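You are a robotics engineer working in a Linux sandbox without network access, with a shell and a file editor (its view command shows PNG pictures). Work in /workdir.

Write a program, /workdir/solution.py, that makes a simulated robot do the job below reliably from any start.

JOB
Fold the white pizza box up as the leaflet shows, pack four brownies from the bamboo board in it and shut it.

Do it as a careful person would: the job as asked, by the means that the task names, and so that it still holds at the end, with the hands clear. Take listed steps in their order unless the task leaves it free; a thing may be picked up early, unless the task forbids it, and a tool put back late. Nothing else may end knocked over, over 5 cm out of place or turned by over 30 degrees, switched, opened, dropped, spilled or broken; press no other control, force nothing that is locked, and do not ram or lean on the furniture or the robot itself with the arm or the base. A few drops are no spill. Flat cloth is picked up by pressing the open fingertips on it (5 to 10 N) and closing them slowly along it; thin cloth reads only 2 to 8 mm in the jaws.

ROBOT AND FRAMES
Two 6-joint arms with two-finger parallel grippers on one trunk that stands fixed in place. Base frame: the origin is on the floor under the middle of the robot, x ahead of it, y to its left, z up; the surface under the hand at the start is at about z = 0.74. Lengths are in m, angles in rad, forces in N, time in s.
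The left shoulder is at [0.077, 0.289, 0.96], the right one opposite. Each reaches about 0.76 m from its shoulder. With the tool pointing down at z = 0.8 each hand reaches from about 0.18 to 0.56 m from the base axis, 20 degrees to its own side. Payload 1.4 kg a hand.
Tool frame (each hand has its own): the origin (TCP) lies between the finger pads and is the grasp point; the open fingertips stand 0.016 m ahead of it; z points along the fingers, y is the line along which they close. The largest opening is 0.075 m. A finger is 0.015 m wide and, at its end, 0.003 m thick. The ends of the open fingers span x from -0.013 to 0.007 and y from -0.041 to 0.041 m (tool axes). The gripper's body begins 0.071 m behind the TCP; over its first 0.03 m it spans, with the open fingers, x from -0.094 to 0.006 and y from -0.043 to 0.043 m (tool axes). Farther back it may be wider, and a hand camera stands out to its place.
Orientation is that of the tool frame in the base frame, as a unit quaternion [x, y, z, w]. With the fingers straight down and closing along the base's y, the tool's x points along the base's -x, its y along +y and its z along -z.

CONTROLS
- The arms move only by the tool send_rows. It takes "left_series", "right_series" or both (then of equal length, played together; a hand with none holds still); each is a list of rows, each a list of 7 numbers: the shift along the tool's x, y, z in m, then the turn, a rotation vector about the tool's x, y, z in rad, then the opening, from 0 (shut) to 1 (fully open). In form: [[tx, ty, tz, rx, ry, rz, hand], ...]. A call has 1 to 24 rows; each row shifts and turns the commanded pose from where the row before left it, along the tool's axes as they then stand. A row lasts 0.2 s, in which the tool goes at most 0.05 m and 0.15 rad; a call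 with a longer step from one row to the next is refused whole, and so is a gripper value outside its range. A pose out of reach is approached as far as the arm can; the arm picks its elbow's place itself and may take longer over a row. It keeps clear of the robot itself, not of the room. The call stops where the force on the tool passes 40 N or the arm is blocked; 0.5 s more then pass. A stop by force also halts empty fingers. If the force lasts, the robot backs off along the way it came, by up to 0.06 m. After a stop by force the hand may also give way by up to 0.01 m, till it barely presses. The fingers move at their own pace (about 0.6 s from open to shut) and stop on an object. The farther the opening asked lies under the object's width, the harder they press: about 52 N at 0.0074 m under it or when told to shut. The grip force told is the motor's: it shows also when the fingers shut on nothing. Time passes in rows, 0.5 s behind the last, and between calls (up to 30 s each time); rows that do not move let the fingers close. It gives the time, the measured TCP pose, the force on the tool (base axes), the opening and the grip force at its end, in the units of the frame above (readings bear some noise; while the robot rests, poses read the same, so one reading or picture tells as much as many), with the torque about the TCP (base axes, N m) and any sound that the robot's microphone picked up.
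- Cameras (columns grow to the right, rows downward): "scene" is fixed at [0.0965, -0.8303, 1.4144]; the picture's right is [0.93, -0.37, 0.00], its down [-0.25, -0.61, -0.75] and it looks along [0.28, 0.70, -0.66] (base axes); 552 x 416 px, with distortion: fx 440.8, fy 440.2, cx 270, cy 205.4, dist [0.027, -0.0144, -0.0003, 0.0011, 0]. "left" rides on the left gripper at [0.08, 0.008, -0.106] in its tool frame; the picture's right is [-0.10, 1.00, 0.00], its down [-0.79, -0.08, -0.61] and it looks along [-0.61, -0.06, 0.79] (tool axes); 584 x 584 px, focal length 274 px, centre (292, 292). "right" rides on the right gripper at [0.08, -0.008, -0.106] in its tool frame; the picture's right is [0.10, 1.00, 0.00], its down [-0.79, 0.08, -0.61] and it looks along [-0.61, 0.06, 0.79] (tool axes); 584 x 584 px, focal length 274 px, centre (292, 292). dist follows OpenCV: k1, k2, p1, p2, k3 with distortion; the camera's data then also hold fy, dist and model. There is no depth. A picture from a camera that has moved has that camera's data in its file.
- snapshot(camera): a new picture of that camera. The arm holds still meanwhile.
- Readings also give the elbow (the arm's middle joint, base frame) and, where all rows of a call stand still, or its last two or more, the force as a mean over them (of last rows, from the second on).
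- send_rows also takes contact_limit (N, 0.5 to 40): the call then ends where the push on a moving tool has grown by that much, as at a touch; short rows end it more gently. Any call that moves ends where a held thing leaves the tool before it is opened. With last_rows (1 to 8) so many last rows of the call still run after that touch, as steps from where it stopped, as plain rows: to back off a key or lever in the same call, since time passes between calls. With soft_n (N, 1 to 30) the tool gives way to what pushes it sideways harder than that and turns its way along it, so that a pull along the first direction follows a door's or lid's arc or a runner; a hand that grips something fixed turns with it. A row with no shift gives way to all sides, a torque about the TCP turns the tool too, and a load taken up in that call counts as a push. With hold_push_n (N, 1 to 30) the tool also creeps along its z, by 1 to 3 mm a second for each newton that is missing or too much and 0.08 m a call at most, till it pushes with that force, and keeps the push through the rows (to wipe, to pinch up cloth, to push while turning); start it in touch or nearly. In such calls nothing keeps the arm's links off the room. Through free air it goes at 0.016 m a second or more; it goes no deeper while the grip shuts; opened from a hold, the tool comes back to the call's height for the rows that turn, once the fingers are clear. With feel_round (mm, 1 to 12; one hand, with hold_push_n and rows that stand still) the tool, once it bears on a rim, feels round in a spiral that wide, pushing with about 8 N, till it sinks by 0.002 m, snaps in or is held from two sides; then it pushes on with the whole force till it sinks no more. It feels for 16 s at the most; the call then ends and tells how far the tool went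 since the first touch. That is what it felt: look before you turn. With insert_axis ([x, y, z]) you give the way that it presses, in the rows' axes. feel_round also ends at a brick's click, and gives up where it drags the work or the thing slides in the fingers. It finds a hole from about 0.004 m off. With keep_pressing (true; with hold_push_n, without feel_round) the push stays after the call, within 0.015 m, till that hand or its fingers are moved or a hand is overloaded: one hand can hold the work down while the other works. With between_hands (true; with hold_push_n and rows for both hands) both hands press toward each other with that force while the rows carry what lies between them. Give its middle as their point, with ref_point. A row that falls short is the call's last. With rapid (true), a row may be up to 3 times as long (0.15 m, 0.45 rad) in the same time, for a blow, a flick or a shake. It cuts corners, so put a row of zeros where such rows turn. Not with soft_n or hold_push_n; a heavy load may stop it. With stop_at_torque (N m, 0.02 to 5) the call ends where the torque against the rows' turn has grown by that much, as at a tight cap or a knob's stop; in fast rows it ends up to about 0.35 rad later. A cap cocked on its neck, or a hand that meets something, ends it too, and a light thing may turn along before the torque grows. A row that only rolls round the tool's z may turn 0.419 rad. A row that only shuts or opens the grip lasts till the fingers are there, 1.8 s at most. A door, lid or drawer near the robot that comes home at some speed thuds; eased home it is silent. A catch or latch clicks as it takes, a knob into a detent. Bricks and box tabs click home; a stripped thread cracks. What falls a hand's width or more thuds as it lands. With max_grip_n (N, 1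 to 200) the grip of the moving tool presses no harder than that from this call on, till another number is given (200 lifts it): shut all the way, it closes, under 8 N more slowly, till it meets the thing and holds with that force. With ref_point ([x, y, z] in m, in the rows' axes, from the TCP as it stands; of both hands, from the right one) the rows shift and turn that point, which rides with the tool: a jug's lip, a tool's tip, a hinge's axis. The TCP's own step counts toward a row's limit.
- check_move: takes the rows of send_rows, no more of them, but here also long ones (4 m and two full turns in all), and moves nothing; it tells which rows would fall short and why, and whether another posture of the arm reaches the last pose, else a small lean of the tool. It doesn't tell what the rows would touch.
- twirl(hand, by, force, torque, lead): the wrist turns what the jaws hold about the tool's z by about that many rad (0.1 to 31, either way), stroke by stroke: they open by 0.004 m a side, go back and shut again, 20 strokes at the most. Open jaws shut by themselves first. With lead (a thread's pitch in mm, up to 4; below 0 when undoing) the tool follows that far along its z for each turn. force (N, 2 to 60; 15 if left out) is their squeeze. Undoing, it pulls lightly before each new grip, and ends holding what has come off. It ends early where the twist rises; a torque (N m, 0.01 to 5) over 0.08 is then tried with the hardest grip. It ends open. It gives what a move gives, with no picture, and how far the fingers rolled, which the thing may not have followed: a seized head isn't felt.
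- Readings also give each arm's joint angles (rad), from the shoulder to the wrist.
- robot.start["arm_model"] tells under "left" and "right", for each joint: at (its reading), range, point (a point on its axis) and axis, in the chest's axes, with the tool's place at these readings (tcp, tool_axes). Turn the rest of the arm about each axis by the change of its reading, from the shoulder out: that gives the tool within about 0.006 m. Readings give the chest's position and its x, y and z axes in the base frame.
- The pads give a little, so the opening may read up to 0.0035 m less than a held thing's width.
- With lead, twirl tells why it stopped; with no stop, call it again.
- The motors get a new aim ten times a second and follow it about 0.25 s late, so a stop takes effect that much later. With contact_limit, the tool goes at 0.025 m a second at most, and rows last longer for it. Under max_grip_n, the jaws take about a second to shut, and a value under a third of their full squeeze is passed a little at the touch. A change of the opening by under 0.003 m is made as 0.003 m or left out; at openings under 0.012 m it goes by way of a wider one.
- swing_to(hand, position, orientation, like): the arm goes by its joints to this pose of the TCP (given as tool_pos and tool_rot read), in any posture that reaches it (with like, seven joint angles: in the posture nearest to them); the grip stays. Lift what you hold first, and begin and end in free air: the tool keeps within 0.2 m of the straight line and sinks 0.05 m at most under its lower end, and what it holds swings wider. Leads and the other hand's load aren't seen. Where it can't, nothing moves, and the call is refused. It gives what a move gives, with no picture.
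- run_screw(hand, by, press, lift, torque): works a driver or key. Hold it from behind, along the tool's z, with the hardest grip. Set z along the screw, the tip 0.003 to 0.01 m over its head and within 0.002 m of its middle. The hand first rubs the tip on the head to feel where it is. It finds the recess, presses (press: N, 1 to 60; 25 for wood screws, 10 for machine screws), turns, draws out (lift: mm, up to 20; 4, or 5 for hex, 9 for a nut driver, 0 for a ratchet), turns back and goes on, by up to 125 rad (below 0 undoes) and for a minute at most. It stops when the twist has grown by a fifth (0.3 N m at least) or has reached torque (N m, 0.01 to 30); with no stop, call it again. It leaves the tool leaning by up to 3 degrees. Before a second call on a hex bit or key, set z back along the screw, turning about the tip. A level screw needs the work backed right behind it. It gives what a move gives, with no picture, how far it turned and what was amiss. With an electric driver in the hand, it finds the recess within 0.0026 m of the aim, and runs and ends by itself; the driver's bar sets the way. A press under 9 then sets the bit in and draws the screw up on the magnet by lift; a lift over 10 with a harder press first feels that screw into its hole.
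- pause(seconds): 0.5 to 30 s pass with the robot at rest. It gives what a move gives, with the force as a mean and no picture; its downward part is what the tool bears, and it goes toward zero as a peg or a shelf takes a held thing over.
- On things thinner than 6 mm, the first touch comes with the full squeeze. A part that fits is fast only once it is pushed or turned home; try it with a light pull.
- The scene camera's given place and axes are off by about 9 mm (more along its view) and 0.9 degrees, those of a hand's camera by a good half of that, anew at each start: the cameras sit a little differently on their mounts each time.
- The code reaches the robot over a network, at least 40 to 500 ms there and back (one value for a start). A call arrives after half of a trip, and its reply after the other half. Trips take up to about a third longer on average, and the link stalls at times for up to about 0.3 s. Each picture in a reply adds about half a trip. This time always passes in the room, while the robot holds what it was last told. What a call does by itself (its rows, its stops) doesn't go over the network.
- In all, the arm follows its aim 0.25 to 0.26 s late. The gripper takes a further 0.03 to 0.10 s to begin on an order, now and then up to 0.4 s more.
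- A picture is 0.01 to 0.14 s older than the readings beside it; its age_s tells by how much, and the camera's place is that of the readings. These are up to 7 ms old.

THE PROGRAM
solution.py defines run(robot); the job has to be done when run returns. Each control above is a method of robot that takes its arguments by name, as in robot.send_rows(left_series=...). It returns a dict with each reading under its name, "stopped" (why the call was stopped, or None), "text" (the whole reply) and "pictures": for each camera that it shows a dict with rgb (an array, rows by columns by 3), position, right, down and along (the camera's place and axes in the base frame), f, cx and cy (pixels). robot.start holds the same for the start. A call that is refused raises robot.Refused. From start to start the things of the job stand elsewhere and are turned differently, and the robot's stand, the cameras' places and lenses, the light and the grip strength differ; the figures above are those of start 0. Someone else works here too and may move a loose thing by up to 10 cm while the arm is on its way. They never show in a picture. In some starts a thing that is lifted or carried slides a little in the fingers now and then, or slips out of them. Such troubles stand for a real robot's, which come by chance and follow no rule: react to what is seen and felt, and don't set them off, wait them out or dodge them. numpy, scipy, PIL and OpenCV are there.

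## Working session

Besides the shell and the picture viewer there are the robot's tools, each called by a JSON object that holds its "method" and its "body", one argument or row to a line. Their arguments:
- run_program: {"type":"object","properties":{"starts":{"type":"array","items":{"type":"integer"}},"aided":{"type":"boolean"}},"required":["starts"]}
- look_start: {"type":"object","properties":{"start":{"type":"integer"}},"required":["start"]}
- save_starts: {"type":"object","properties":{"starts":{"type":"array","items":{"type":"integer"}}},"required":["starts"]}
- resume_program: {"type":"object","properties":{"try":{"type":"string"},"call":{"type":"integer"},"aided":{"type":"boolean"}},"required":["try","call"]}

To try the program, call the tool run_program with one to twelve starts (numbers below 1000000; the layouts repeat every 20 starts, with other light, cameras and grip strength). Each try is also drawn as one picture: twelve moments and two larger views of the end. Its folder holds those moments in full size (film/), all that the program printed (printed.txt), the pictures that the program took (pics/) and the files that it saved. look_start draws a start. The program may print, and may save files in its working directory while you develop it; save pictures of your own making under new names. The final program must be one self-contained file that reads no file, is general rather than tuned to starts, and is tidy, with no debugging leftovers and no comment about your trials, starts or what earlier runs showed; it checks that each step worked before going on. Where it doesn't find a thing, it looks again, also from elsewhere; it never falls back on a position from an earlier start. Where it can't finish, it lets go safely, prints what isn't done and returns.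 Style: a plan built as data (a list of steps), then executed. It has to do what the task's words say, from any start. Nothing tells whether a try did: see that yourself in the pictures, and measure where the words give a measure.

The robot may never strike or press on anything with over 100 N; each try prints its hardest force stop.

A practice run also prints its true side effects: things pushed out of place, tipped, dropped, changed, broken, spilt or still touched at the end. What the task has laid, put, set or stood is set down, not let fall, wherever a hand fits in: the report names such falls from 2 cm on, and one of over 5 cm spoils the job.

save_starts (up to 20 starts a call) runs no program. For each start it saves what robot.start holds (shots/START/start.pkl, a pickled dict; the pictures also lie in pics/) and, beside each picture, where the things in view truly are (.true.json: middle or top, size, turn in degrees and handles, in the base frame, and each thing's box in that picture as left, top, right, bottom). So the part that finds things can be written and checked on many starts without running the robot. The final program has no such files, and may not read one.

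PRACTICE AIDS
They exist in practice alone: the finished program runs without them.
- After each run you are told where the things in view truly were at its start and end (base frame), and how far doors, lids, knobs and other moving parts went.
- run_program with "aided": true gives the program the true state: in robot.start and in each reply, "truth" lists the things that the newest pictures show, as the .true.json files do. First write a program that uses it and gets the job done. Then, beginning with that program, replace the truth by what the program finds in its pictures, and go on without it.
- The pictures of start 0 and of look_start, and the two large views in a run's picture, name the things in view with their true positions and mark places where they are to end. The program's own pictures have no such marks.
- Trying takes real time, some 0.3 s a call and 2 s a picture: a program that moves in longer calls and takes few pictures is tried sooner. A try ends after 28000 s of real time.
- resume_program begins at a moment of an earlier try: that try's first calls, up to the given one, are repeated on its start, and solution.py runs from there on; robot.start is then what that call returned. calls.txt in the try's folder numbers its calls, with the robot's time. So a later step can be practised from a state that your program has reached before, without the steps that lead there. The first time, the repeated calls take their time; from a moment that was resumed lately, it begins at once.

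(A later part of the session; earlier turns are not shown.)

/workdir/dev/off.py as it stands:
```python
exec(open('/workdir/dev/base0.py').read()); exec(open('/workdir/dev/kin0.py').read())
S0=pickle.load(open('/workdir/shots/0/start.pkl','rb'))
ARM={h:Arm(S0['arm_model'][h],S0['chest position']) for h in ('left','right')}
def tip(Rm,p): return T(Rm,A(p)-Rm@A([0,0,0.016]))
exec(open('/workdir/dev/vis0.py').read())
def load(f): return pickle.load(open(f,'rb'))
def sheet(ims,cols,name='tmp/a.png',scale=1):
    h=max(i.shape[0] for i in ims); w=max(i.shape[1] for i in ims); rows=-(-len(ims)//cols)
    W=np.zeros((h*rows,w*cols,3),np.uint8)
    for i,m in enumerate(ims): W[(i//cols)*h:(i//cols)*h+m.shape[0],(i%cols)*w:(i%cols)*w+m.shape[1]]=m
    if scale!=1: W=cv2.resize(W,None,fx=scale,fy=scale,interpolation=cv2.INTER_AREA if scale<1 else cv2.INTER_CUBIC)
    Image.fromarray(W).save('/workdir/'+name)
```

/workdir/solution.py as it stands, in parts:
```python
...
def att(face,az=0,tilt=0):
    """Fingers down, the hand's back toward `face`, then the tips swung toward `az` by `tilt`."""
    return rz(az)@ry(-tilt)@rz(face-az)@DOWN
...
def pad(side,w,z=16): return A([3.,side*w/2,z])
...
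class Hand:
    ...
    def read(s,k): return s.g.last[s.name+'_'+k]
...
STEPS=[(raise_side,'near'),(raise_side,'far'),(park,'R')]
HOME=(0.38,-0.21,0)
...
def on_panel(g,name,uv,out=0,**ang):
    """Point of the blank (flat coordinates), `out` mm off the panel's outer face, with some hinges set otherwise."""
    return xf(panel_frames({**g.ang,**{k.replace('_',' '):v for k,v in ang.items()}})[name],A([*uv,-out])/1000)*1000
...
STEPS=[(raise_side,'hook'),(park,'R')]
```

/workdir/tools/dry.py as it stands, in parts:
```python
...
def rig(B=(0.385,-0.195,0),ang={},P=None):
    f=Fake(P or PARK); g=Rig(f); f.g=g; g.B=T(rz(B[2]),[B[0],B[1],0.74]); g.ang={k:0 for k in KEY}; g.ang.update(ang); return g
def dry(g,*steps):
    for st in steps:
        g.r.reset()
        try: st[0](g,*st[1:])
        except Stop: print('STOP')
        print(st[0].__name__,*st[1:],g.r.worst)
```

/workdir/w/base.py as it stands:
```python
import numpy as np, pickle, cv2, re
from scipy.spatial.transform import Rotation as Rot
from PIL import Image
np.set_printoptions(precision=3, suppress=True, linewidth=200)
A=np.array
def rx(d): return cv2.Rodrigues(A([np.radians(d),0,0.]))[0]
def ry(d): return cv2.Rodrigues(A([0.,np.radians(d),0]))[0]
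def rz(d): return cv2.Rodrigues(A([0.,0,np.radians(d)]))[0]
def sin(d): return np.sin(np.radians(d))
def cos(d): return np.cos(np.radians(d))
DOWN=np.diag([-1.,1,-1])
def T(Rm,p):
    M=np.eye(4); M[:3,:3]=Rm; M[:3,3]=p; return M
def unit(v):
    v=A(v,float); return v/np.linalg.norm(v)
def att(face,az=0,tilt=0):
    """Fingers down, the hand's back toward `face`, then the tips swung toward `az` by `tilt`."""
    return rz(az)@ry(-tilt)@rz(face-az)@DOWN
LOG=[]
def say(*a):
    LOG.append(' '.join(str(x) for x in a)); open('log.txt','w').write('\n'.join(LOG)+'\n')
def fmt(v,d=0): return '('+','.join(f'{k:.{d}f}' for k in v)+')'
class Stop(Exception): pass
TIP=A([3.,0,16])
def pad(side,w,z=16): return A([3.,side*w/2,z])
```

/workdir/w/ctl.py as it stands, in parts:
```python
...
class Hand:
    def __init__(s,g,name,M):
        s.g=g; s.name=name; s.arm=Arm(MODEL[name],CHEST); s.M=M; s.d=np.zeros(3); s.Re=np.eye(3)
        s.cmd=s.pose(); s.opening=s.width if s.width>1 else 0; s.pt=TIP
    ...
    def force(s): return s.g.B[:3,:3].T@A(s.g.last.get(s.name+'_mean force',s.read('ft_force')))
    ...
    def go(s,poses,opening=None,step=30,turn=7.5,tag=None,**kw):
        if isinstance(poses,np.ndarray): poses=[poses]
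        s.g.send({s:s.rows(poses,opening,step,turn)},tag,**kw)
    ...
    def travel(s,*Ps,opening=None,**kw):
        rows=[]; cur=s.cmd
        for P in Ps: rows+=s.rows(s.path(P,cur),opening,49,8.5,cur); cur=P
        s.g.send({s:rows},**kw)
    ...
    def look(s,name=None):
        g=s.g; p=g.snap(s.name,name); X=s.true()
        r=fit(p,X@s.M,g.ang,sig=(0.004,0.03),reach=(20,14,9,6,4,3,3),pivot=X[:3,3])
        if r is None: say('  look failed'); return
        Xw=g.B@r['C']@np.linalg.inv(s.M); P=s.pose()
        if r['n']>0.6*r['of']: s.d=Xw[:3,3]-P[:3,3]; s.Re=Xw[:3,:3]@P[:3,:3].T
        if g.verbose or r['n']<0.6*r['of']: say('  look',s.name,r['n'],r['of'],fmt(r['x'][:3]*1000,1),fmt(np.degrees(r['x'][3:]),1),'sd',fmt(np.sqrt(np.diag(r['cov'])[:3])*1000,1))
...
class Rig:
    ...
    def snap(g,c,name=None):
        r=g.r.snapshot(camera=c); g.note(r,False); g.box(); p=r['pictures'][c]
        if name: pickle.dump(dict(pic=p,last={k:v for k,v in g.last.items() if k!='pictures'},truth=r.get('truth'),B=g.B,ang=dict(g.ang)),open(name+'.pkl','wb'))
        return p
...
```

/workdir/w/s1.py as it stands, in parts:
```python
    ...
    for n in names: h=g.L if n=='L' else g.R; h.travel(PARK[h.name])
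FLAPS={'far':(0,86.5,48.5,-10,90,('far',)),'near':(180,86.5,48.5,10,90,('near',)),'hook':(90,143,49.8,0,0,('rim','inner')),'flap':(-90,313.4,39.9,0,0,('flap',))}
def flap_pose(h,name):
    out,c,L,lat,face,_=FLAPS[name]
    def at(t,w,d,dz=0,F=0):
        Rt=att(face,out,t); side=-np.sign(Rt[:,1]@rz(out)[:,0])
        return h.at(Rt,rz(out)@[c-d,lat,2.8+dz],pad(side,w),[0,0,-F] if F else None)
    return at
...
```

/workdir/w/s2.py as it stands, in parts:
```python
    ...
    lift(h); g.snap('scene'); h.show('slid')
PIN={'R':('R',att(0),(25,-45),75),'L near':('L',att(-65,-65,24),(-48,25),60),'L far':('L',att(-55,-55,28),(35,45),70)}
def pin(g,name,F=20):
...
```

{"method": "resume_program", "body": {
  "try": "028_start0",
  "call": 265,
  "aided": true
}}

```text
start 0: the program ran to its end; ended at 552 s after 94 calls; force stops 0; side effects: none; picture: runs/029_start0/film.png
truly, at the start (base frame, m): white pizza box middle [0.397, -0.187, 0.741], turned 178.0 degrees; brownie middle [0.341, 0.063, 0.762], turned -86.0 degrees; white pizza box inside top [0.397, -0.188, 0.743], turned 178.0 degrees; brownie middle [0.426, 0.071, 0.762], turned -81.0 degrees; brownie middle [0.417, 0.157, 0.762], turned -88.0 degrees; brownie middle [0.333, 0.148, 0.762], turned -79.0 degrees; bamboo board middle [0.38, 0.11, 0.746], turned -83.0 degrees; white pizza box right side middle [0.286, -0.182, 0.741], turned to 0.0 degrees (shut 90.0, open 0.0); white pizza box front wall middle [0.402, -0.071, 0.741], turned to -0.0 degrees (shut 90.0, open 0.0); white pizza box right front ear middle [0.291, -0.065, 0.741], turned to -0.0 degrees (shut 90.0, open 0.0); white pizza box back wall middle [0.392, -0.302, 0.741], turned to -0.0 degrees (shut 90.0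, open 0.0); white pizza box wall top middle [0.403, -0.044, 0.741], turned to -0.0 degrees (shut 90.0, open 0.0); white pizza box right back ear middle [0.282, -0.297, 0.741], turned to 0.0 degrees (shut 90.0, open 0.0); white pizza box left side middle [0.507, -0.191, 0.741], turned to 0.0 degrees (shut 90.0, open 0.0); white pizza box inner wall middle [0.404, -0.017, 0.741], turned to 0.0 degrees (shut 90.0, open 0.0); white pizza box left front ear middle [0.512, -0.074, 0.741], turned to -0.0 degrees (shut 90.0, open 0.0)
truly, at the end (base frame, m): white pizza box middle [0.384, -0.288, 0.742], turned 173.0 degrees; brownie middle [0.341, 0.063, 0.762], turned -86.0 degrees; white pizza box inside top [0.383, -0.29, 0.743], turned 173.0 degrees; brownie middle [0.426, 0.071, 0.762], turned -81.0 degrees; brownie middle [0.417, 0.157, 0.762], turned -88.0 degrees; brownie middle [0.333, 0.148, 0.762], turned -79.0 degrees; white pizza box right back ear middle [0.293, -0.366, 0.777], turned to 89.8 degrees (shut 90.0, open 0.0); bamboo board middle [0.38, 0.11, 0.746], turned -83.0 degrees; white pizza box right side middle [0.283, -0.276, 0.761], turned to 52.4 degrees (shut 90.0, open 0.0); white pizza box back wall middle [0.369, -0.403, 0.742], turned to -0.0 degrees (shut 90.0, open 0.0); white pizza box left back ear middle [0.451, -0.387, 0.777], turned to 88.9 degrees (shut 90.0, open 0.0); white pizza box right front ear middle [0.318, -0.187, 0.778], turned to 82.1 degrees (shut 90.0, open 0.0); white pizza box right lid wing middle [0.255, -0.503, 0.742], turned to 0.3 degrees (shut 90.0, open 0.0); white pizza box lid middle [0.355, -0.513, 0.741], turned to 0.0 degrees (shut 90.0, open 0.0); white pizza box left side middle [0.484, -0.301, 0.761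], turned to 52.5 degrees (shut 90.0, open 0.0); white pizza box left front ear middle [0.472, -0.211, 0.778], turned to 90.0 degrees (shut 90.0, open 0.0)
truly, parts that move: white pizza box right side turns from 90 (shut) to 0 (open) degrees: 0 at the start, 0 to 62.7 on the way, 52.4 at the end; white pizza box front wall turns from 90 (shut) to 0 (open) degrees: -0 at the start, -0.2 to 6.2 on the way, 0.9 at the end; white pizza box right front ear turns from 90 (shut) to 0 (open) degrees: -0 at the start, -0 to 83.1 on the way, 82.1 at the end; white pizza box back wall turns from 90 (shut) to 0 (open) degrees: -0 at the start, -0 to -0 on the way, -0 at the end; white pizza box wall top turns from 90 (shut) to 0 (open) degrees: -0 at the start, -0 to 55.4 on the way, 25 at the end; white pizza box right back ear turns from 90 (shut) to 0 (open) degrees: 0 at the start, 0 to 172 on the way, 89.8 at the end; white pizza box left side turns from 90 (shut) to 0 (open) degrees: 0 at the start, 0 to 66.2 on the way, 52.5 at the end; white pizza box inner wall turns from 90 (shut) to 0 (open) degrees: 0 at the start, 0 to 73.3 on the way, 40.8 at the end
```

```bash
cd /workdir; ./lg
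```

```text
== raise_side hook @4
[14] squeeze dz-0.2 t-2.6 R(-2,130,-0) e(-4,-3,15) F(1,-0,24) w58 g12 | N=52 Fb=90 Nb=91 F=52 Ff=71 Nf=83 box=(383,-208,2)-1t0
[15] roll R(-2,130,-1) e(-1,8,14) F(1,2,24) w58 g8 | in=7 Ff=78 rim=8
[16] roll R(-1,133,-2) e(4,23,25) F(-0,0,21) w51 g6 | in=29 Ff=124 rim=16
[18] up R(-0,131,48) e(-1,0,1) F(1,-0,0) w66 g0 | in=9 F=51 Ff=90 rim=2 box=(385,-216,2)-3t0
[26] squeeze dz-0.3 t-1.0 R(-2,126,-1) e(-4,-6,13) F(2,1,23) w59 g14 | 
[27] roll R(-1,128,-2) e(0,7,14) F(1,2,23) w58 g8 | in=19 rim=9
[28] roll R(-1,133,-3) e(4,23,24) F(0,1,20) w48 g6 | in=39 Ff=120 rim=16 box=(385,-217,2)-3t0
[30] up R(-1,130,49) e(-1,-1,1) F(-2,-2,1) w66 g0 | in=15 F=50 Ff=90 rim=3 box=(386,-227,2)-4t0
[38] squeeze dz-0.3 t-1.0 R(-1,126,-1) e(-3,-5,14) F(1,0,21) w58 g9 | box=(387,-227,2)-4t0
[39] roll R(-1,128,-2) e(1,7,14) F(1,1,23) w56 g9 | in=28 rim=8
[40] roll R(0,133,-3) e(5,22,24) F(0,1,20) w46 g5 | in=49 Ff=120 rim=14 box=(386,-228,2)-4t0
[42] up R(1,130,49) e(1,-1,1) F(-2,-2,-1) w66 g0 | Nb=90 in=21 Ff=90 rim=2 box=(386,-240,2)-4t0
[50] squeeze dz-0.7 t-1.0 R(-2,126,-1) e(-4,-6,14) F(1,1,24) w56 g13 | in=22
[51] roll R(-3,128,-1) e(-1,7,14) F(2,0,25) w54 g11 | in=35 rim=7
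[52] roll R(-0,133,-3) e(4,22,24) F(-0,1,22) w40 g7 | Fb=89 in=58 Ff=114 Nf=82 rim=9 box=(386,-244,2)-4t0
[54] up R(-1,130,49) e(-1,-1,2) F(-2,-1,0) w64 g0 | in=26 Ff=90 rim=3 box=(386,-253,2)-5t0
[62] squeeze dz-0.9 t-1.0 R(-1,131,-1) e(-4,-5,14) F(1,0,23) w48 g10 | 
[63] roll R(-2,133,-2) e(-0,7,14) F(1,1,25) w46 g8 | in=41 rim=5
[64] roll R(-1,137,-2) e(4,21,25) F(-1,-1,22) w37 g6 | in=67 Ff=114 rim=6 box=(385,-256,2)-5t0
[66] up R(0,135,49) e(0,-1,1) F(1,0,-1) w65 g0 | in=31 Ff=90 rim=3 box=(386,-262,2)-6t0
[74] squeeze dz0.1 t-1.0 R(-2,116,1) e(-4,-19,13) F(2,-1,23) w13 g12 | in=68 rim=15
[75] roll R(-2,120,-3) e(-1,-5,11) F(3,-1,24) w12 g8 | rim=30
[76] roll R(-2,120,-9) e(2,7,16) F(-10,-2,33) w4 g12 | in=73 F=53 Ff=102 fr=4 rim=43 box=(386,-266,2)-6t0
[78] up R(-0,135,49) e(-0,-2,1) F(-3,-1,0) w65 g0 | in=41 F=52 Ff=90 fr=0 rim=20 box=(384,-283,2)-7t0
[86] squeeze dz-0.8 t-1.0 R(-2,123,-0) e(-4,-12,13) F(2,-1,24) w14 g7 | in=57 rim=29
[87] close R(0,133,-1) e(-1,0,10) F(1,2,18) w13 g12 | in=56 rim=35
[88] roll R(1,140,4) e(1,-1,1) F(1,1,1) w5 g42 | in=53 fr=2 rim=48 box=(383,-285,2)-7t0
[89] over R(0,139,8) e(1,-0,1) F(3,1,0) w5 g26 | fr=6 rim=55 box=(383,-286,2)-7t0
[91] let go R(-1,135,9) e(-1,-2,-0) F(3,2,-1) w55 g0 | in=41 fr=1 rim=25 box=(384,-288,2)-7t0
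== park R @92
[94] end 
```

```bash
cd /workdir; cat > w/s3.py <<'E'
def press_in(h,at,t,w,d,F=19):
    h.go(at(t,w,d,4)); h.go(at(t,w,d,0),step=3); h.go(at(t,w,d,0,10),step=4)
    dz=np.clip((h.force()[2]-13)*0.3,-2,3); h.go(at(t,w,d,dz,F),step=4); return dz
def curl(g):
    h=g.R; at=flap_pose(h,'hook'); d=46; g.snap('scene')
    h.travel(at(-1,75,d,85),opening=75,max_grip_n=200); h.go(at(-1,75,d,60)); h.look(); dz=press_in(h,at,-1,75,d)
    for P in (((4,68),(10,63),(17,59),(25,55)),((33,52),(40,48),(42,40)),((42,32),(42,24),(42,18)),((42,13),(42,9),(42,9))):
        h.go([at(t,w,d,dz,19) for t,w in P],[w for t,w in P],turn=3,max_grip_n=30,tag='curl')
    P=((42,25),(40,45),(25,60),(10,70),(0,75)); h.go([at(t,w,d,dz,12) for t,w in P],[w for t,w in P],turn=4,max_grip_n=200,tag='open')
    h.go(at(0,75,d,4),step=4); h.go(at(0,75,d,80),tag='up'); g.snap('scene')
E
sed -i "s/'hook':(90,143,49.8,0,0/'hook':(90,143,49.8,15,0/" w/s1.py; ./b "(slide,),(curl,),(park,'R')"
```

```text
(no output)
```

{"method": "resume_program", "body": {
  "try": "029_start0",
  "call": 359,
  "aided": true
}}

```text
start 0: the program ran to its end; ended at 593 s after 36 calls; force stops 0; side effects: none; picture: runs/030_start0/film.png
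truly, at the start (base frame, m): white pizza box middle [0.397, -0.187, 0.741], turned 178.0 degrees; brownie middle [0.341, 0.063, 0.762], turned -86.0 degrees; white pizza box inside top [0.397, -0.188, 0.743], turned 178.0 degrees; brownie middle [0.426, 0.071, 0.762], turned -81.0 degrees; brownie middle [0.417, 0.157, 0.762], turned -88.0 degrees; brownie middle [0.333, 0.148, 0.762], turned -79.0 degrees; bamboo board middle [0.38, 0.11, 0.746], turned -83.0 degrees; white pizza box right side middle [0.286, -0.182, 0.741], turned to 0.0 degrees (shut 90.0, open 0.0); white pizza box front wall middle [0.402, -0.071, 0.741], turned to -0.0 degrees (shut 90.0, open 0.0); white pizza box right front ear middle [0.291, -0.065, 0.741], turned to -0.0 degrees (shut 90.0, open 0.0); white pizza box back wall middle [0.392, -0.302, 0.741], turned to -0.0 degrees (shut 90.0, open 0.0); white pizza box wall top middle [0.403, -0.044, 0.741], turned to -0.0 degrees (shut 90.0, open 0.0); white pizza box right back ear middle [0.282, -0.297, 0.741], turned to 0.0 degrees (shut 90.0, open 0.0); white pizza box left side middle [0.507, -0.191, 0.741], turned to 0.0 degrees (shut 90.0, open 0.0); white pizza box inner wall middle [0.404, -0.017, 0.741], turned to 0.0 degrees (shut 90.0, open 0.0); white pizza box left front ear middle [0.512, -0.074, 0.741], turned to -0.0 degrees (shut 90.0, open 0.0)
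truly, at the end (base frame, m): white pizza box middle [0.383, -0.218, 0.742], turned 178.0 degrees; brownie middle [0.341, 0.063, 0.762], turned -86.0 degrees; white pizza box inside top [0.382, -0.219, 0.743], turned 178.0 degrees; brownie middle [0.426, 0.071, 0.762], turned -81.0 degrees; brownie middle [0.417, 0.157, 0.762], turned -88.0 degrees; brownie middle [0.333, 0.148, 0.762], turned -79.0 degrees; white pizza box right back ear middle [0.3, -0.303, 0.777], turned to 89.7 degrees (shut 90.0, open 0.0); bamboo board middle [0.38, 0.11, 0.746], turned -83.0 degrees; white pizza box back wall middle [0.379, -0.333, 0.742], turned to -0.1 degrees (shut 90.0, open 0.0); white pizza box right lid wing middle [0.274, -0.444, 0.742], turned to 0.3 degrees (shut 90.0, open 0.0); white pizza box lid middle [0.375, -0.444, 0.741], turned to 0.1 degrees (shut 90.0, open 0.0); white pizza box left back ear middle [0.459, -0.309, 0.777], turned to 88.9 degrees (shut 90.0, open 0.0); white pizza box right side middle [0.281, -0.214, 0.761], turned to 52.4 degrees (shut 90.0, open 0.0); white pizza box left lid wing middle [0.475, -0.451, 0.742], turned to 0.3 degrees (shut 90.0, open 0.0); white pizza box lid flap middle [0.371, -0.55, 0.742], turned to 0.0 degrees (shut 90.0, open 0.0); white pizza box right front ear middle [0.308, -0.123, 0.778], turned to 82.0 degrees (shut 90.0, open 0.0)
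truly, parts that move: white pizza box right side turns from 90 (shut) to 0 (open) degrees: 0 at the start, 0 to 52.5 on the way, 52.4 at the end; white pizza box front wall turns from 90 (shut) to 0 (open) degrees: -0 at the start, -0.2 to 6.6 on the way, 0 at the end; white pizza box right front ear turns from 90 (shut) to 0 (open) degrees: -0 at the start, -0 to 83 on the way, 82 at the end; white pizza box back wall turns from 90 (shut) to 0 (open) degrees: -0 at the start, -0.2 to -0 on the way, -0.1 at the end; white pizza box wall top turns from 90 (shut) to 0 (open) degrees: -0 at the start, -0 to 74.6 on the way, 33.7 at the end; white pizza box right back ear turns from 90 (shut) to 0 (open) degrees: 0 at the start, 0 to 91 on the way, 89.7 at the end; white pizza box left side turns from 90 (shut) to 0 (open) degrees: 0 at the start, 0 to 77.3 on the way, 53 at the end; white pizza box inner wall turns from 90 (shut) to 0 (open) degrees: 0 at the start, 0 to 104 on the way, 53.6 at the end
```

```bash
cd /workdir; ./lg
```

```text
== slide @4
[12] land R(-1,-20,1) e(-1,1,5) F(-2,-1,13) w75 g0 | F=52 N=52 Ff=90 Nf=82 Fb=89 Nb=90 fr=1 rim=25 in=41 box=(384,-288,1)-7t0
[13] slide R(-2,-39,5) e(-2,-16,8) F(2,-6,16) w74 g0 | fr=0 in=40 box=(377,-237,1)-5t0
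[14] slide R(-4,-20,5) e(-6,-16,8) F(-0,-7,18) w74 g0 | box=(375,-220,1)-5t0
[15] slide R(-4,-20,4) e(-9,-16,8) F(-0,-6,17) w74 g0 | 
[18] slid R(4,-6,79) e(-0,-1,-1) F(1,-0,-1) w75 g0 | box=(375,-219,2)-5t0
== curl @18
[27] curl R(-21,93,-1) e(-2,14,17) F(-6,-0,27) w54 g0 | F=64 Ff=118 fr=7 rim=39 in=60 box=(378,-220,1)-4t0
[28] curl R(-21,96,-1) e(-3,20,27) F(-6,-4,29) w40 g0 | F=77 Ff=136 fr=6 rim=53 in=77 box=(379,-220,1)-3t0
[29] curl R(-20,98,-0) e(-2,23,29) F(-5,-6,28) w17 g0 | F=75 Ff=134 fr=0 rim=71 in=98 box=(382,-219,2)-2t0
[30] curl R(-19,100,1) e(-1,25,30) F(0,-5,23) w8 g3 | F=53 Ff=90 rim=75 in=104 box=(382,-218,2)-2t0
[31] open R(-18,99,1) e(-4,1,9) F(-1,0,13) w75 g0 | Ff=87 rim=34 in=54
[33] up R(-16,97,81) e(-1,0,-2) F(-0,-0,-2) w75 g0 | Ff=86 box=(383,-218,2)-2t0
== park R @34
[36] end 
```

```bash
cd /workdir; cat >> w/s3.py <<'E'
def front_up(g,top=90,u=-15):
    h=g.L; Rm=att(0,-90,30); side=np.sign(Rm[1,1]); g.snap('scene'); upw=-Rm[:,2]
    def at(f,gap=0,dz=0,w=75):
        if f<=45: p=on_panel(g,'inner',(u,146.5),front=f)-upw*np.interp(f,[0,10,45],[2.5,3,16])
        else: p=on_panel(g,'front',(u,130),front=f)
        return h.at(Rm,p+[0,gap,dz],pad(side,w))
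    h.travel(at(0,10,70),opening=75,max_grip_n=200); h.go(at(0,10,25)); h.look(); h.go(at(0,8,3)); h.go(at(0,8,-1.5),step=3,tag='down')
    h.go([at(0,-4,-1)],step=4,tag='touch')
    h.go([at(f,-4) for f in (5,10,15,20)],step=5,tag='lift')
    h.go([at(f,-4) for f in (30,40,45,55)],step=5,tag='lift')
    for f in (65,75,85,95,105): h.go(at(f,-4),step=5,tag='lift'); g.snap('scene',f'f{f}')
    h.go([at(f,0) for f in (90,75,60,50)]+[at(50,15),at(50,15,50)],tag='off')
E
./b "(pin,'R',25),(front_up,),(park,'L'),(unpin,'R')"; cat > tmp/t.py <<'E'
exec(open('tools/dry.py').read())
g=rig(HOME,ang={'far':52,'near':53,'rim':34,'inner':54})
dry(g,*STEPS)
E
cat > tools/d <<'E'
#!/bin/bash
# tools/d "ang dict" : dry-run of the STEPS in solution.py
cd /workdir; python3 - <<P
exec(open('tools/dry.py').read())
exec(open('solution.py').read().strip().split('\n')[-1])
g=rig(${2:-HOME},ang=$1)
dry(g,*STEPS)
P
E
chmod +x tools/d; tools/d "{'far':52,'near':53,'rim':34,'inner':54}"
```

```text
pin R 25 {'rq': (19, (5, 'j', 3)), 'rplat': (67, 10), 'gap': (316, (5, 7, 11))}
front_up {'lq': (23, (12, 'j', 3)), 'lplat': (55, 27), 'gap': (27, (27, 6, 0))}
park L {'lq': (19, (30, 'j', 3)), 'lplat': (70, 30), 'gap': (106, (30, 4, 11))}
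unpin R {'rq': (15, (33, 'j', 3)), 'rplat': (67, 31), 'gap': (318, (32, 26, 22))}
```

{"method": "resume_program", "body": {
  "try": "030_start0",
  "call": 395,
  "aided": true
}}

```text
start 0: the program ran to its end; ended at 629 s after 37 calls; force stops 0; side effects: none; picture: runs/031_start0/film.png
truly, at the start (base frame, m): white pizza box middle [0.397, -0.187, 0.741], turned 178.0 degrees; brownie middle [0.341, 0.063, 0.762], turned -86.0 degrees; white pizza box inside top [0.397, -0.188, 0.743], turned 178.0 degrees; brownie middle [0.426, 0.071, 0.762], turned -81.0 degrees; brownie middle [0.417, 0.157, 0.762], turned -88.0 degrees; brownie middle [0.333, 0.148, 0.762], turned -79.0 degrees; bamboo board middle [0.38, 0.11, 0.746], turned -83.0 degrees; white pizza box right side middle [0.286, -0.182, 0.741], turned to 0.0 degrees (shut 90.0, open 0.0); white pizza box front wall middle [0.402, -0.071, 0.741], turned to -0.0 degrees (shut 90.0, open 0.0); white pizza box right front ear middle [0.291, -0.065, 0.741], turned to -0.0 degrees (shut 90.0, open 0.0); white pizza box back wall middle [0.392, -0.302, 0.741], turned to -0.0 degrees (shut 90.0, open 0.0); white pizza box wall top middle [0.403, -0.044, 0.741], turned to -0.0 degrees (shut 90.0, open 0.0); white pizza box right back ear middle [0.282, -0.297, 0.741], turned to 0.0 degrees (shut 90.0, open 0.0); white pizza box left side middle [0.507, -0.191, 0.741], turned to 0.0 degrees (shut 90.0, open 0.0); white pizza box inner wall middle [0.404, -0.017, 0.741], turned to 0.0 degrees (shut 90.0, open 0.0); white pizza box left front ear middle [0.512, -0.074, 0.741], turned to -0.0 degrees (shut 90.0, open 0.0)
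truly, at the end (base frame, m): white pizza box middle [0.411, -0.215, 0.742], turned 178.0 degrees; brownie middle [0.341, 0.063, 0.762], turned -86.0 degrees; white pizza box inside top [0.411, -0.216, 0.743], turned 178.0 degrees; brownie middle [0.426, 0.071, 0.762], turned -81.0 degrees; brownie middle [0.417, 0.157, 0.762], turned -88.0 degrees; brownie middle [0.333, 0.148, 0.762], turned -79.0 degrees; white pizza box right back ear middle [0.328, -0.3, 0.777], turned to 89.7 degrees (shut 90.0, open 0.0); bamboo board middle [0.38, 0.11, 0.746], turned -83.0 degrees; white pizza box right lid wing middle [0.302, -0.441, 0.742], turned to 0.3 degrees (shut 90.0, open 0.0); white pizza box back wall middle [0.407, -0.33, 0.742], turned to 0.0 degrees (shut 90.0, open 0.0); white pizza box right side middle [0.31, -0.211, 0.761], turned to 52.4 degrees (shut 90.0, open 0.0); white pizza box lid middle [0.403, -0.441, 0.742], turned to -0.0 degrees (shut 90.0, open 0.0); white pizza box left back ear middle [0.488, -0.312, 0.776], turned to 76.8 degrees (shut 90.0, open 0.0); white pizza box lid flap middle [0.399, -0.547, 0.742], turned to 0.0 degrees (shut 90.0, open 0.0); white pizza box right front ear middle [0.336, -0.12, 0.778], turned to 82.0 degrees (shut 90.0, open 0.0); white pizza box left lid wing middle [0.504, -0.448, 0.742], turned to 0.3 degrees (shut 90.0, open 0.0)
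truly, parts that move: white pizza box right side turns from 90 (shut) to 0 (open) degrees: 0 at the start, 0 to 52.4 on the way, 52.4 at the end; white pizza box front wall turns from 90 (shut) to 0 (open) degrees: -0 at the start, -0 to 31.5 on the way, 14.7 at the end; white pizza box right front ear turns from 90 (shut) to 0 (open) degrees: -0 at the start, -0 to 82.1 on the way, 82 at the end; white pizza box back wall turns from 90 (shut) to 0 (open) degrees: -0 at the start, -0.2 to -0 on the way, 0 at the end; white pizza box wall top turns from 90 (shut) to 0 (open) degrees: -0 at the start, -0 to 74.6 on the way, 37.8 at the end; white pizza box right back ear turns from 90 (shut) to 0 (open) degrees: 0 at the start, 0 to 89.8 on the way, 89.7 at the end; white pizza box left side turns from 90 (shut) to 0 (open) degrees: 0 at the start, 0 to 84.6 on the way, 53.2 at the end; white pizza box inner wall turns from 90 (shut) to 0 (open) degrees: 0 at the start, 0 to 104 on the way, 53.6 at the end
```

```bash
cd /workdir; ./lg
```

```text
== pin R 25 @4
[12] land R(16,-48,-1) e(-9,-0,14) F(-1,-3,30) w75 g0 | N=52 Nf=82 Fb=78 Nb=90 F=84 Ff=86 in=54 rim=34 box=(411,-215,1)-2t0
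== front_up @12
[18] down L(-14,153,2) e(1,-0,1) F(0,1,1) w75 g0 | Fb=77 box=(411,-214,1)-2t0
[19] touch L(-15,144,2) e(0,2,0) F(-2,3,1) w75 g0 | F=85
[20] lift L(-15,141,14) e(0,6,-5) F(-2,3,-1) w75 g1 | fr=12 rim=36
[21] lift L(-16,136,23) e(-1,22,-12) F(-2,9,0) w75 g2 | fr=21 rim=43
[22] lift L(-16,133,27) e(-1,25,-12) F(-1,12,1) w75 g2 | fr=26 rim=44 box=(411,-215,1)-2t0
[24] lift L(-16,131,29) e(-1,28,-12) F(-3,14,3) w75 g2 | fr=29
[26] lift L(-17,130,30) e(-2,33,-13) F(-2,14,4) w75 g2 | fr=31
[28] lift L(-17,129,30) e(-2,38,-15) F(-1,14,5) w75 g2 | rim=45
[30] lift L(-18,128,28) e(-2,43,-16) F(-1,16,6) w75 g2 | fr=32 rim=44
[32] off L(-15,135,77) e(0,3,-3) F(-2,2,0) w75 g0 | fr=15 rim=38
== park L @32
== unpin R @33
[37] end F=53 box=(411,-215,2)-2t0
```

```bash
cd /workdir; python3 - <<'E'
s=open('w/s3.py').read()
s=s[:s.index("def front_up")]+'''def front_up(g,top=90,u=-15):
    h=g.L; Rm=att(0,-90,30); side=np.sign(Rm[1,1]); g.snap('scene'); upw=-Rm[:,2]
    def at(p,dv=0,dz=0): return h.at(Rm,p+[0,dv,dz],pad(side,75))
    def lip(f): return on_panel(g,'inner',(u,146.5),front=f)-2.5*upw
    def under(f,b=13): return on_panel(g,'front',(u,139.7),front=f)-b*upw if f<60 else on_panel(g,'front',(u,139.7-b),front=f)
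    h.travel(at(lip(0),10,70),opening=75,max_grip_n=200); h.go(at(lip(0),10,25)); h.look(); h.go(at(lip(0),8,3)); h.go([at(lip(0),8,-1.5),at(lip(0),-4,-1)],step=3,tag='touch')
    h.go([at(lip(f),-4,f/12) for f in range(5,51,5)],step=5,tag='lift')
    h.go([at(lip(f),d) for f,d in ((40,4),(30,10),(20,15))],tag='off')
    f0=g.ang['front']; b=min(13,under(f0,0)[2]-3)
    h.go([at(under(f0,b),15),at(under(f0,b),0)],step=8,tag='under')
    h.go([at(under(f,b),-3,2) for f in np.linspace(f0,55,7)],step=5,tag='lift')
    for f in (65,75,85,95,105): h.go(at(under(f,b),-3,2),step=5,tag='lift')
    g.snap('scene','f')
    h.go([at(under(f,b)) for f in (90,75,60,50)]+[at(under(50,b),15),at(under(50,b),15,50)],tag='off')
'''
open('w/s3.py','w').write(s)
E
sed -i "s/(25,-45),75)/(5,-25),75)/" w/s2.py; ./b "(pin,'R',25),(front_up,),(park,'L'),(unpin,'R')"; tools/d "{'far':52,'near':53,'rim':34,'inner':54,'front':20}"
```

```text
pin R 25 {'rq': (19, (5, 'j', 3)), 'rplat': (70, 10), 'gap': (292, (5, 7, 11))}
front_up {'lq': (23, (12, 'j', 3)), 'lplat': (55, 24), 'gap': (1, (24, 6, 0))}
park L {'lq': (19, (27, 'j', 3)), 'lplat': (70, 27), 'gap': (79, (27, 4, 0))}
unpin R {'rq': (15, (30, 'j', 3)), 'rplat': (70, 28), 'gap': (299, (29, 26, 23))}
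```

{"method": "resume_program", "body": {
  "try": "030_start0",
  "call": 395,
  "aided": true
}}

```text
start 0: the program ran to its end; ended at 635 s after 34 calls; force stops 0; side effects: none; picture: runs/032_start0/film.png
truly, at the start (base frame, m): white pizza box middle [0.397, -0.187, 0.741], turned 178.0 degrees; brownie middle [0.341, 0.063, 0.762], turned -86.0 degrees; white pizza box inside top [0.397, -0.188, 0.743], turned 178.0 degrees; brownie middle [0.426, 0.071, 0.762], turned -81.0 degrees; brownie middle [0.417, 0.157, 0.762], turned -88.0 degrees; brownie middle [0.333, 0.148, 0.762], turned -79.0 degrees; bamboo board middle [0.38, 0.11, 0.746], turned -83.0 degrees; white pizza box right side middle [0.286, -0.182, 0.741], turned to 0.0 degrees (shut 90.0, open 0.0); white pizza box front wall middle [0.402, -0.071, 0.741], turned to -0.0 degrees (shut 90.0, open 0.0); white pizza box right front ear middle [0.291, -0.065, 0.741], turned to -0.0 degrees (shut 90.0, open 0.0); white pizza box back wall middle [0.392, -0.302, 0.741], turned to -0.0 degrees (shut 90.0, open 0.0); white pizza box wall top middle [0.403, -0.044, 0.741], turned to -0.0 degrees (shut 90.0, open 0.0); white pizza box right back ear middle [0.282, -0.297, 0.741], turned to 0.0 degrees (shut 90.0, open 0.0); white pizza box left side middle [0.507, -0.191, 0.741], turned to 0.0 degrees (shut 90.0, open 0.0); white pizza box inner wall middle [0.404, -0.017, 0.741], turned to 0.0 degrees (shut 90.0, open 0.0); white pizza box left front ear middle [0.512, -0.074, 0.741], turned to -0.0 degrees (shut 90.0, open 0.0)
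truly, at the end (base frame, m): white pizza box middle [0.382, -0.218, 0.742], turned 178.0 degrees; brownie middle [0.341, 0.063, 0.762], turned -86.0 degrees; white pizza box inside top [0.382, -0.22, 0.743], turned 178.0 degrees; brownie middle [0.426, 0.071, 0.762], turned -81.0 degrees; brownie middle [0.417, 0.157, 0.762], turned -88.0 degrees; brownie middle [0.333, 0.148, 0.762], turned -79.0 degrees; white pizza box right back ear middle [0.299, -0.303, 0.777], turned to 89.7 degrees (shut 90.0, open 0.0); bamboo board middle [0.38, 0.11, 0.746], turned -83.0 degrees; white pizza box back wall middle [0.378, -0.334, 0.742], turned to 0.0 degrees (shut 90.0, open 0.0); white pizza box right lid wing middle [0.273, -0.444, 0.742], turned to 0.3 degrees (shut 90.0, open 0.0); white pizza box lid middle [0.374, -0.444, 0.742], turned to -0.0 degrees (shut 90.0, open 0.0); white pizza box left back ear middle [0.458, -0.309, 0.777], turned to 88.9 degrees (shut 90.0, open 0.0); white pizza box right side middle [0.281, -0.214, 0.761], turned to 52.4 degrees (shut 90.0, open 0.0); white pizza box left lid wing middle [0.475, -0.451, 0.742], turned to 0.3 degrees (shut 90.0, open 0.0); white pizza box lid flap middle [0.37, -0.55, 0.742], turned to 0.0 degrees (shut 90.0, open 0.0); white pizza box right front ear middle [0.307, -0.123, 0.778], turned to 82.0 degrees (shut 90.0, open 0.0)
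truly, parts that move: white pizza box right side turns from 90 (shut) to 0 (open) degrees: 0 at the start, 0 to 52.4 on the way, 52.4 at the end; white pizza box front wall turns from 90 (shut) to 0 (open) degrees: -0 at the start, -0 to 7.5 on the way, 1.4 at the end; white pizza box right front ear turns from 90 (shut) to 0 (open) degrees: -0 at the start, -0 to 82 on the way, 82 at the end; white pizza box back wall turns from 90 (shut) to 0 (open) degrees: -0 at the start, -0.1 to -0 on the way, 0 at the end; white pizza box wall top turns from 90 (shut) to 0 (open) degrees: -0 at the start, -0 to 50.9 on the way, 33.1 at the end; white pizza box right back ear turns from 90 (shut) to 0 (open) degrees: 0 at the start, 0 to 89.7 on the way, 89.7 at the end; white pizza box left side turns from 90 (shut) to 0 (open) degrees: 0 at the start, 0 to 53 on the way, 53 at the end; white pizza box inner wall turns from 90 (shut) to 0 (open) degrees: 0 at the start, 0 to 69.5 on the way, 48 at the end
```

```bash
cd /workdir; ./lg
```

```text
== pin R 25 @4
[12] land R(1,-27,-2) e(-4,2,13) F(2,0,30) w75 g0 | N=52 Nf=82 Fb=89 Nb=90 F=53 Ff=86 rim=34 in=54 box=(382,-218,1)-2t0
== front_up @12
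[18] touch L(-14,143,2) e(1,2,-0) F(-1,3,0) w75 g0 | 
[19] lift L(-16,123,47) e(-1,3,-2) F(-2,3,0) w75 g1 | fr=5 rim=49 in=67
[20] off L(-16,154,22) e(-1,0,-1) F(0,0,0) w75 g0 | fr=0 rim=38 in=54
[21] under L(-16,143,2) e(-1,2,-1) F(-3,2,1) w75 g0 | 
[22] lift L(-15,125,43) e(-0,6,-3) F(0,2,-0) w75 g0 | fr=8 rim=48 in=65
[23] lift L(-15,116,48) e(0,4,-2) F(-3,3,-0) w75 g1 | fr=7 rim=51 in=70
[24] lift L(-15,106,52) e(0,2,-1) F(-1,0,-0) w75 g0 | fr=2 rim=38 in=54
[25] lift L(-14,95,54) e(1,1,-0) F(-3,2,-0) w75 g0 | 
[26] lift L(-14,86,54) e(1,1,-0) F(-4,4,0) w75 g0 | 
[27] lift L(-15,76,54) e(-0,-0,0) F(-3,2,0) w75 g0 | 
[29] off L(-14,140,87) e(1,-0,-3) F(3,-2,-1) w75 g0 | fr=1 rim=33 in=48
== park L @29
== unpin R @30
[34] end box=(382,-218,2)-2t0
```

```bash
cd /workdir; python3 - <<'E'
s=open('w/s3.py').read()
s=s[:s.index("def front_up")]+'''def front_up(g,top=90,u=-15):
    h=g.L; Rm=att(0,-90,30); side=np.sign(Rm[1,1]); g.snap('scene'); upw=-Rm[:,2]
    def at(p,dv=0,dz=0,push=None): return h.at(Rm,p+[0,dv,dz],pad(side,75),push)
    def load(f,radial,r=50): return rx(f)@[0,-radial,7*min(f,0.38*f+8)/r]
    def lip(f): return on_panel(g,'inner',(u,146.5),front=f)-2.5*upw
    def under(f,b=13): return on_panel(g,'front',(u,139.7),front=f)-b*upw if f<60 else on_panel(g,'front',(u,139.7-b),front=f)
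    h.travel(at(lip(0),10,70),opening=75,max_grip_n=200); h.go(at(lip(0),10,25)); h.look(); h.go(at(lip(0),8,3)); h.go([at(lip(0),8,-1.5),at(lip(0),-1,-1.5),at(lip(0),-1,-1,load(0,4))],step=3,tag='touch')
    h.go([at(lip(f),push=load(f,4)) for f in range(4,21,4)],step=5,tag='lift')
    h.go([at(lip(f),push=load(f,4)) for f in range(25,51,5)],step=5,tag='lift')
    if g.ang['front']<30: raise Stop()
    h.go([at(lip(f),d) for f,d in ((40,4),(30,10),(20,15))],tag='off')
    f0=g.ang['front']; b=min(13,under(f0,0)[2]-3)
    h.go([at(under(f0,b),15),at(under(f0,b),0)],step=8,tag='under')
    h.go([at(under(f,b),push=load(f,1.5)) for f in np.linspace(f0,55,7)],step=5,tag='lift')
    for f in (65,75,85,95,105): h.go(at(under(f,b),push=load(f,1.5,40)),step=5,tag='lift')
    g.snap('scene','f')
    h.go([at(under(f,b)) for f in (90,75,60,50)]+[at(under(50,b),15),at(under(50,b),15,50)],tag='off')
'''
open('w/s3.py','w').write(s)
E
./b "(front_up,),(park,'L'),(unpin,'R')"; sed -i 's/^    def __init__(s,g,name,M):/    hold=(DOWN,None)\n&/' w/ctl.py;  ./b "(pin,'R',25),(front_up,),(park,'L'),(unpin,'R')"
```

```text
(no output)
```

{"method": "resume_program", "body": {
  "try": "030_start0",
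  "call": 395,
  "aided": true
}}

```text
start 0: the program ran to its end; ended at 635 s after 35 calls; force stops 0; side effects: none; picture: runs/033_start0/film.png
truly, at the start (base frame, m): white pizza box middle [0.397, -0.187, 0.741], turned 178.0 degrees; brownie middle [0.341, 0.063, 0.762], turned -86.0 degrees; white pizza box inside top [0.397, -0.188, 0.743], turned 178.0 degrees; brownie middle [0.426, 0.071, 0.762], turned -81.0 degrees; brownie middle [0.417, 0.157, 0.762], turned -88.0 degrees; brownie middle [0.333, 0.148, 0.762], turned -79.0 degrees; bamboo board middle [0.38, 0.11, 0.746], turned -83.0 degrees; white pizza box right side middle [0.286, -0.182, 0.741], turned to 0.0 degrees (shut 90.0, open 0.0); white pizza box front wall middle [0.402, -0.071, 0.741], turned to -0.0 degrees (shut 90.0, open 0.0); white pizza box right front ear middle [0.291, -0.065, 0.741], turned to -0.0 degrees (shut 90.0, open 0.0); white pizza box back wall middle [0.392, -0.302, 0.741], turned to -0.0 degrees (shut 90.0, open 0.0); white pizza box wall top middle [0.403, -0.044, 0.741], turned to -0.0 degrees (shut 90.0, open 0.0); white pizza box right back ear middle [0.282, -0.297, 0.741], turned to 0.0 degrees (shut 90.0, open 0.0); white pizza box left side middle [0.507, -0.191, 0.741], turned to 0.0 degrees (shut 90.0, open 0.0); white pizza box inner wall middle [0.404, -0.017, 0.741], turned to 0.0 degrees (shut 90.0, open 0.0); white pizza box left front ear middle [0.512, -0.074, 0.741], turned to -0.0 degrees (shut 90.0, open 0.0)
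truly, at the end (base frame, m): white pizza box middle [0.382, -0.22, 0.742], turned 178.0 degrees; brownie middle [0.341, 0.063, 0.762], turned -86.0 degrees; white pizza box inside top [0.382, -0.222, 0.743], turned 178.0 degrees; brownie middle [0.426, 0.071, 0.762], turned -81.0 degrees; brownie middle [0.417, 0.157, 0.762], turned -88.0 degrees; brownie middle [0.333, 0.148, 0.762], turned -79.0 degrees; white pizza box right back ear middle [0.299, -0.306, 0.777], turned to 89.7 degrees (shut 90.0, open 0.0); bamboo board middle [0.38, 0.11, 0.746], turned -83.0 degrees; white pizza box back wall middle [0.378, -0.336, 0.742], turned to 0.0 degrees (shut 90.0, open 0.0); white pizza box right lid wing middle [0.273, -0.446, 0.742], turned to 0.3 degrees (shut 90.0, open 0.0); white pizza box lid middle [0.374, -0.446, 0.742], turned to -0.0 degrees (shut 90.0, open 0.0); white pizza box left back ear middle [0.458, -0.312, 0.777], turned to 88.9 degrees (shut 90.0, open 0.0); white pizza box right side middle [0.281, -0.217, 0.761], turned to 52.4 degrees (shut 90.0, open 0.0); white pizza box left lid wing middle [0.475, -0.453, 0.742], turned to 0.3 degrees (shut 90.0, open 0.0); white pizza box right front ear middle [0.307, -0.126, 0.778], turned to 83.1 degrees (shut 90.0, open 0.0); white pizza box lid flap middle [0.37, -0.552, 0.742], turned to 0.0 degrees (shut 90.0, open 0.0)
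truly, parts that move: white pizza box right side turns from 90 (shut) to 0 (open) degrees: 0 at the start, 0 to 52.4 on the way, 52.4 at the end; white pizza box front wall turns from 90 (shut) to 0 (open) degrees: -0 at the start, -0 to 74.3 on the way, 39.4 at the end; white pizza box right front ear turns from 90 (shut) to 0 (open) degrees: -0 at the start, -0 to 102.8 on the way, 83.1 at the end; white pizza box back wall turns from 90 (shut) to 0 (open) degrees: -0 at the start, -0.1 to -0 on the way, 0 at the end; white pizza box wall top turns from 90 (shut) to 0 (open) degrees: -0 at the start, -0 to 38.5 on the way, 32.1 at the end; white pizza box right back ear turns from 90 (shut) to 0 (open) degrees: 0 at the start, 0 to 89.7 on the way, 89.7 at the end; white pizza box left side turns from 90 (shut) to 0 (open) degrees: 0 at the start, 0 to 53 on the way, 53 at the end; white pizza box inner wall turns from 90 (shut) to 0 (open) degrees: 0 at the start, 0 to 53.6 on the way, 46.5 at the end
```

```bash
cd /workdir; ./lg
```

```text
== pin R 25 @4
[12] land R(2,-26,-1) e(-4,2,13) F(2,1,30) w75 g0 | N=52 Nf=82 Fb=89 Nb=90 F=53 Ff=86 rim=34 in=54 box=(382,-218,1)-2t0
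== front_up @12
[18] touch L(-14,142,4) e(-0,8,-5) F(-2,4,-0) w75 g1 | fr=1
[19] lift L(-14,138,21) e(-0,10,-10) F(0,2,-2) w75 g2 | fr=18 rim=38
[20] lift L(-14,120,45) e(-0,11,-8) F(-5,6,-2) w75 g1 | Nf=87 fr=52 in=51
[21] off L(-16,156,21) e(-0,0,-1) F(1,-0,0) w75 g0 | Nf=83 fr=22
[22] under L(-14,130,7) e(1,0,0) F(-3,2,0) w75 g0 | 
[23] lift L(-14,110,31) e(-1,9,-7) F(-1,4,-3) w75 g1 | Nf=89 Ff=88 fr=57 rim=35 in=50
[24] lift L(-15,104,34) e(-2,14,-11) F(-3,9,-2) w75 g2 | Nf=96 Ff=95 fr=65 rim=34 in=49
[25] lift L(-15,99,37) e(-2,15,-11) F(-2,7,-1) w75 g1 | Nf=103 Ff=102 fr=74 rim=32 in=47
[26] lift L(-16,99,37) e(-3,20,-10) F(-1,11,0) w75 g0 | 
[27] lift L(-18,98,38) e(-4,25,-8) F(-3,18,6) w74 g0 | 
[28] lift L(-19,96,38) e(-4,27,-5) F(-2,20,10) w74 g0 | Nf=102 in=46 box=(382,-220,1)-2t0
[30] off L(-14,132,74) e(1,0,-2) F(3,-2,-1) w75 g0 | Nf=83 Ff=90 fr=39
== park L @30
== unpin R @31
[35] end box=(382,-220,2)-2t0
```

```bash
cd /workdir; cat > tools/z.py <<'E'
"""z.py x0 y0 x1 y1 scale cols files...: zoomed crops -> tmp/a.png"""
import sys; exec(open('/workdir/dev/off.py').read())
x0,y0,x1,y1,k,cols=map(int,sys.argv[1:7])
ims=[(load(f)['pic']['rgb'] if f.endswith('pkl') else A(Image.open(f).convert('RGB')))[y0:y1,x0:x1] for f in sys.argv[7:]]
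sheet(ims,cols,scale=k)
E
python3 tools/z.py 170 80 400 290 3 2 runs/033_start0/f.pkl runs/033_start0/end.pkl
```

```text
(no output)
```

View /workdir/tmp/a.png

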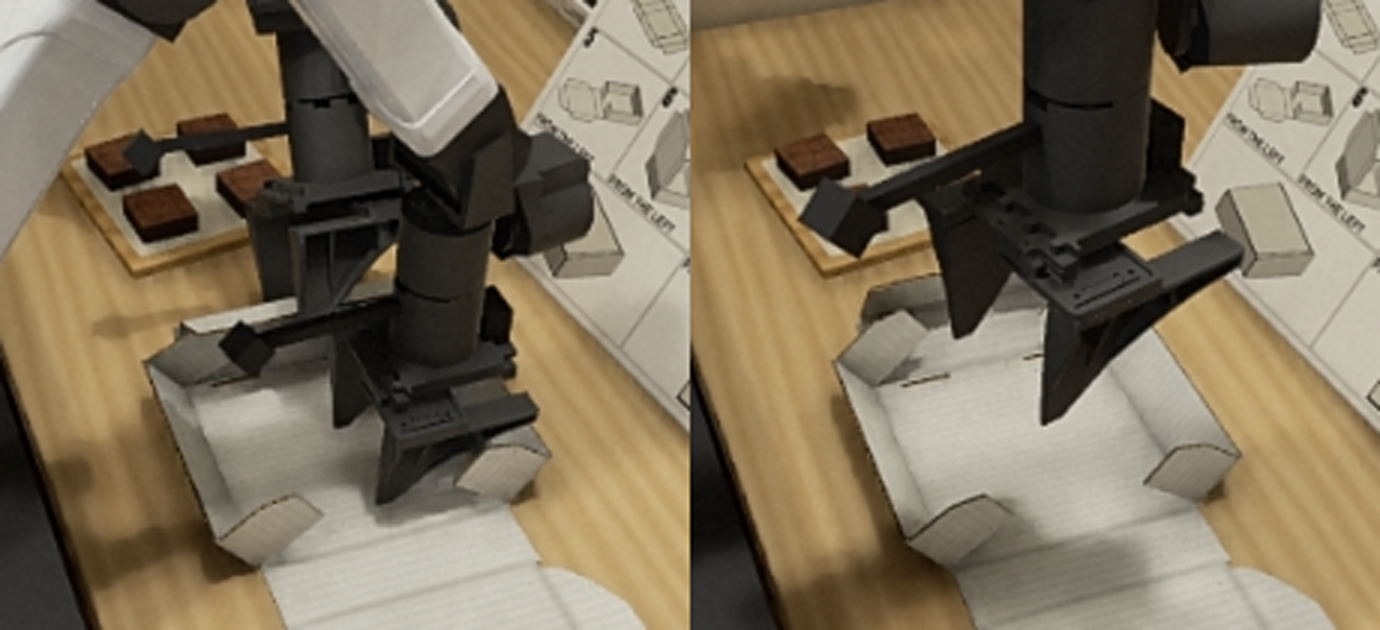

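```bash
cd /workdir; cat > w/s9.py <<'E'
PIN['Rb']=('R',att(0,90,0),(-5,-50),45)
def test(g,u=-15):
    h=g.L; Rm=att(0,-90,30); side=np.sign(Rm[1,1]); g.snap('scene'); upw=-Rm[:,2]; w=60
    def at(p,dv=0,dz=0,push=None): return h.at(Rm,p+[0,dv,dz],pad(side,w),push)
    def load(f,radial,r=50): return rx(f)@[0,-radial,7*min(f,0.38*f+8)/r]
    def under(f,b=13): return on_panel(g,'front',(u,139.7),front=f)-b*upw if f<60 else on_panel(g,'front',(u,139.7-b),front=f)
    f0=g.ang['front']
    h.travel(at(under(f0),15,70),opening=w,max_grip_n=200); h.look()
    h.go([at(under(f0),15),at(under(f0),0)],step=8,tag='under')
    h.go([at(under(f),push=load(f,1.5)) for f in np.linspace(f0,65,5)],step=5,tag='lift')
    for f in (75,85,95,105): h.go(at(under(f),push=load(f,1.5,40)),step=5,tag='lift')
    g.snap('scene','f')
    for t,ww in ((20,60),(10,55),(0,50),(-8,45)):
        R2=att(0,-90,t) if t>10 else att(0,-90,t)
        h.go(h.at(R2,under(95)-[0,0,(30-t)*0.4],pad(side,ww),load(90,1.5,40)),ww,turn=3,tag='press')
    g.snap('scene','f2')
E
./b "(pin,'Rb',25),(test,)"; tools/d "{'far':52,'near':53,'rim':34,'inner':54,'front':39}"
```

```text
pin Rb 25 {'rq': (20, (5, 'j', 3)), 'rplat': (71, 10), 'gap': (317, (5, 7, 0))}
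test {'lq': (-516, (21, 'j', 3)), 'lplat': (37, 21), 'gap': (-2, (21, 7, 0))}
```

```bash
cd /workdir; python3 - <<'E'
s=open('w/s9.py').read()
a=s.index("    for t,ww in"); b=s.index("    g.snap('scene','f2')")
s=s[:a]+'''    for t,ww,z in ((25,60,30),(20,55,26),(18,45,22),(18,35,20)):
        h.go([h.at(att(0,-90,t),[u,93,z],pad(side,ww),[0,-6,-3])]*2,ww,turn=3,tag='press',max_grip_n=30)
'''+s[b:]
open('w/s9.py','w').write(s)
E
./b "(pin,'Rb',25),(test,)"; tools/d "{'far':52,'near':53,'rim':34,'inner':54,'front':39}"
```

```text
pin Rb 25 {'rq': (20, (5, 'j', 3)), 'rplat': (71, 10), 'gap': (317, (5, 7, 0))}
test {'lq': (22, (12, 'j', 3)), 'lplat': (48, 22), 'gap': (17, (21, 7, 0))}
```

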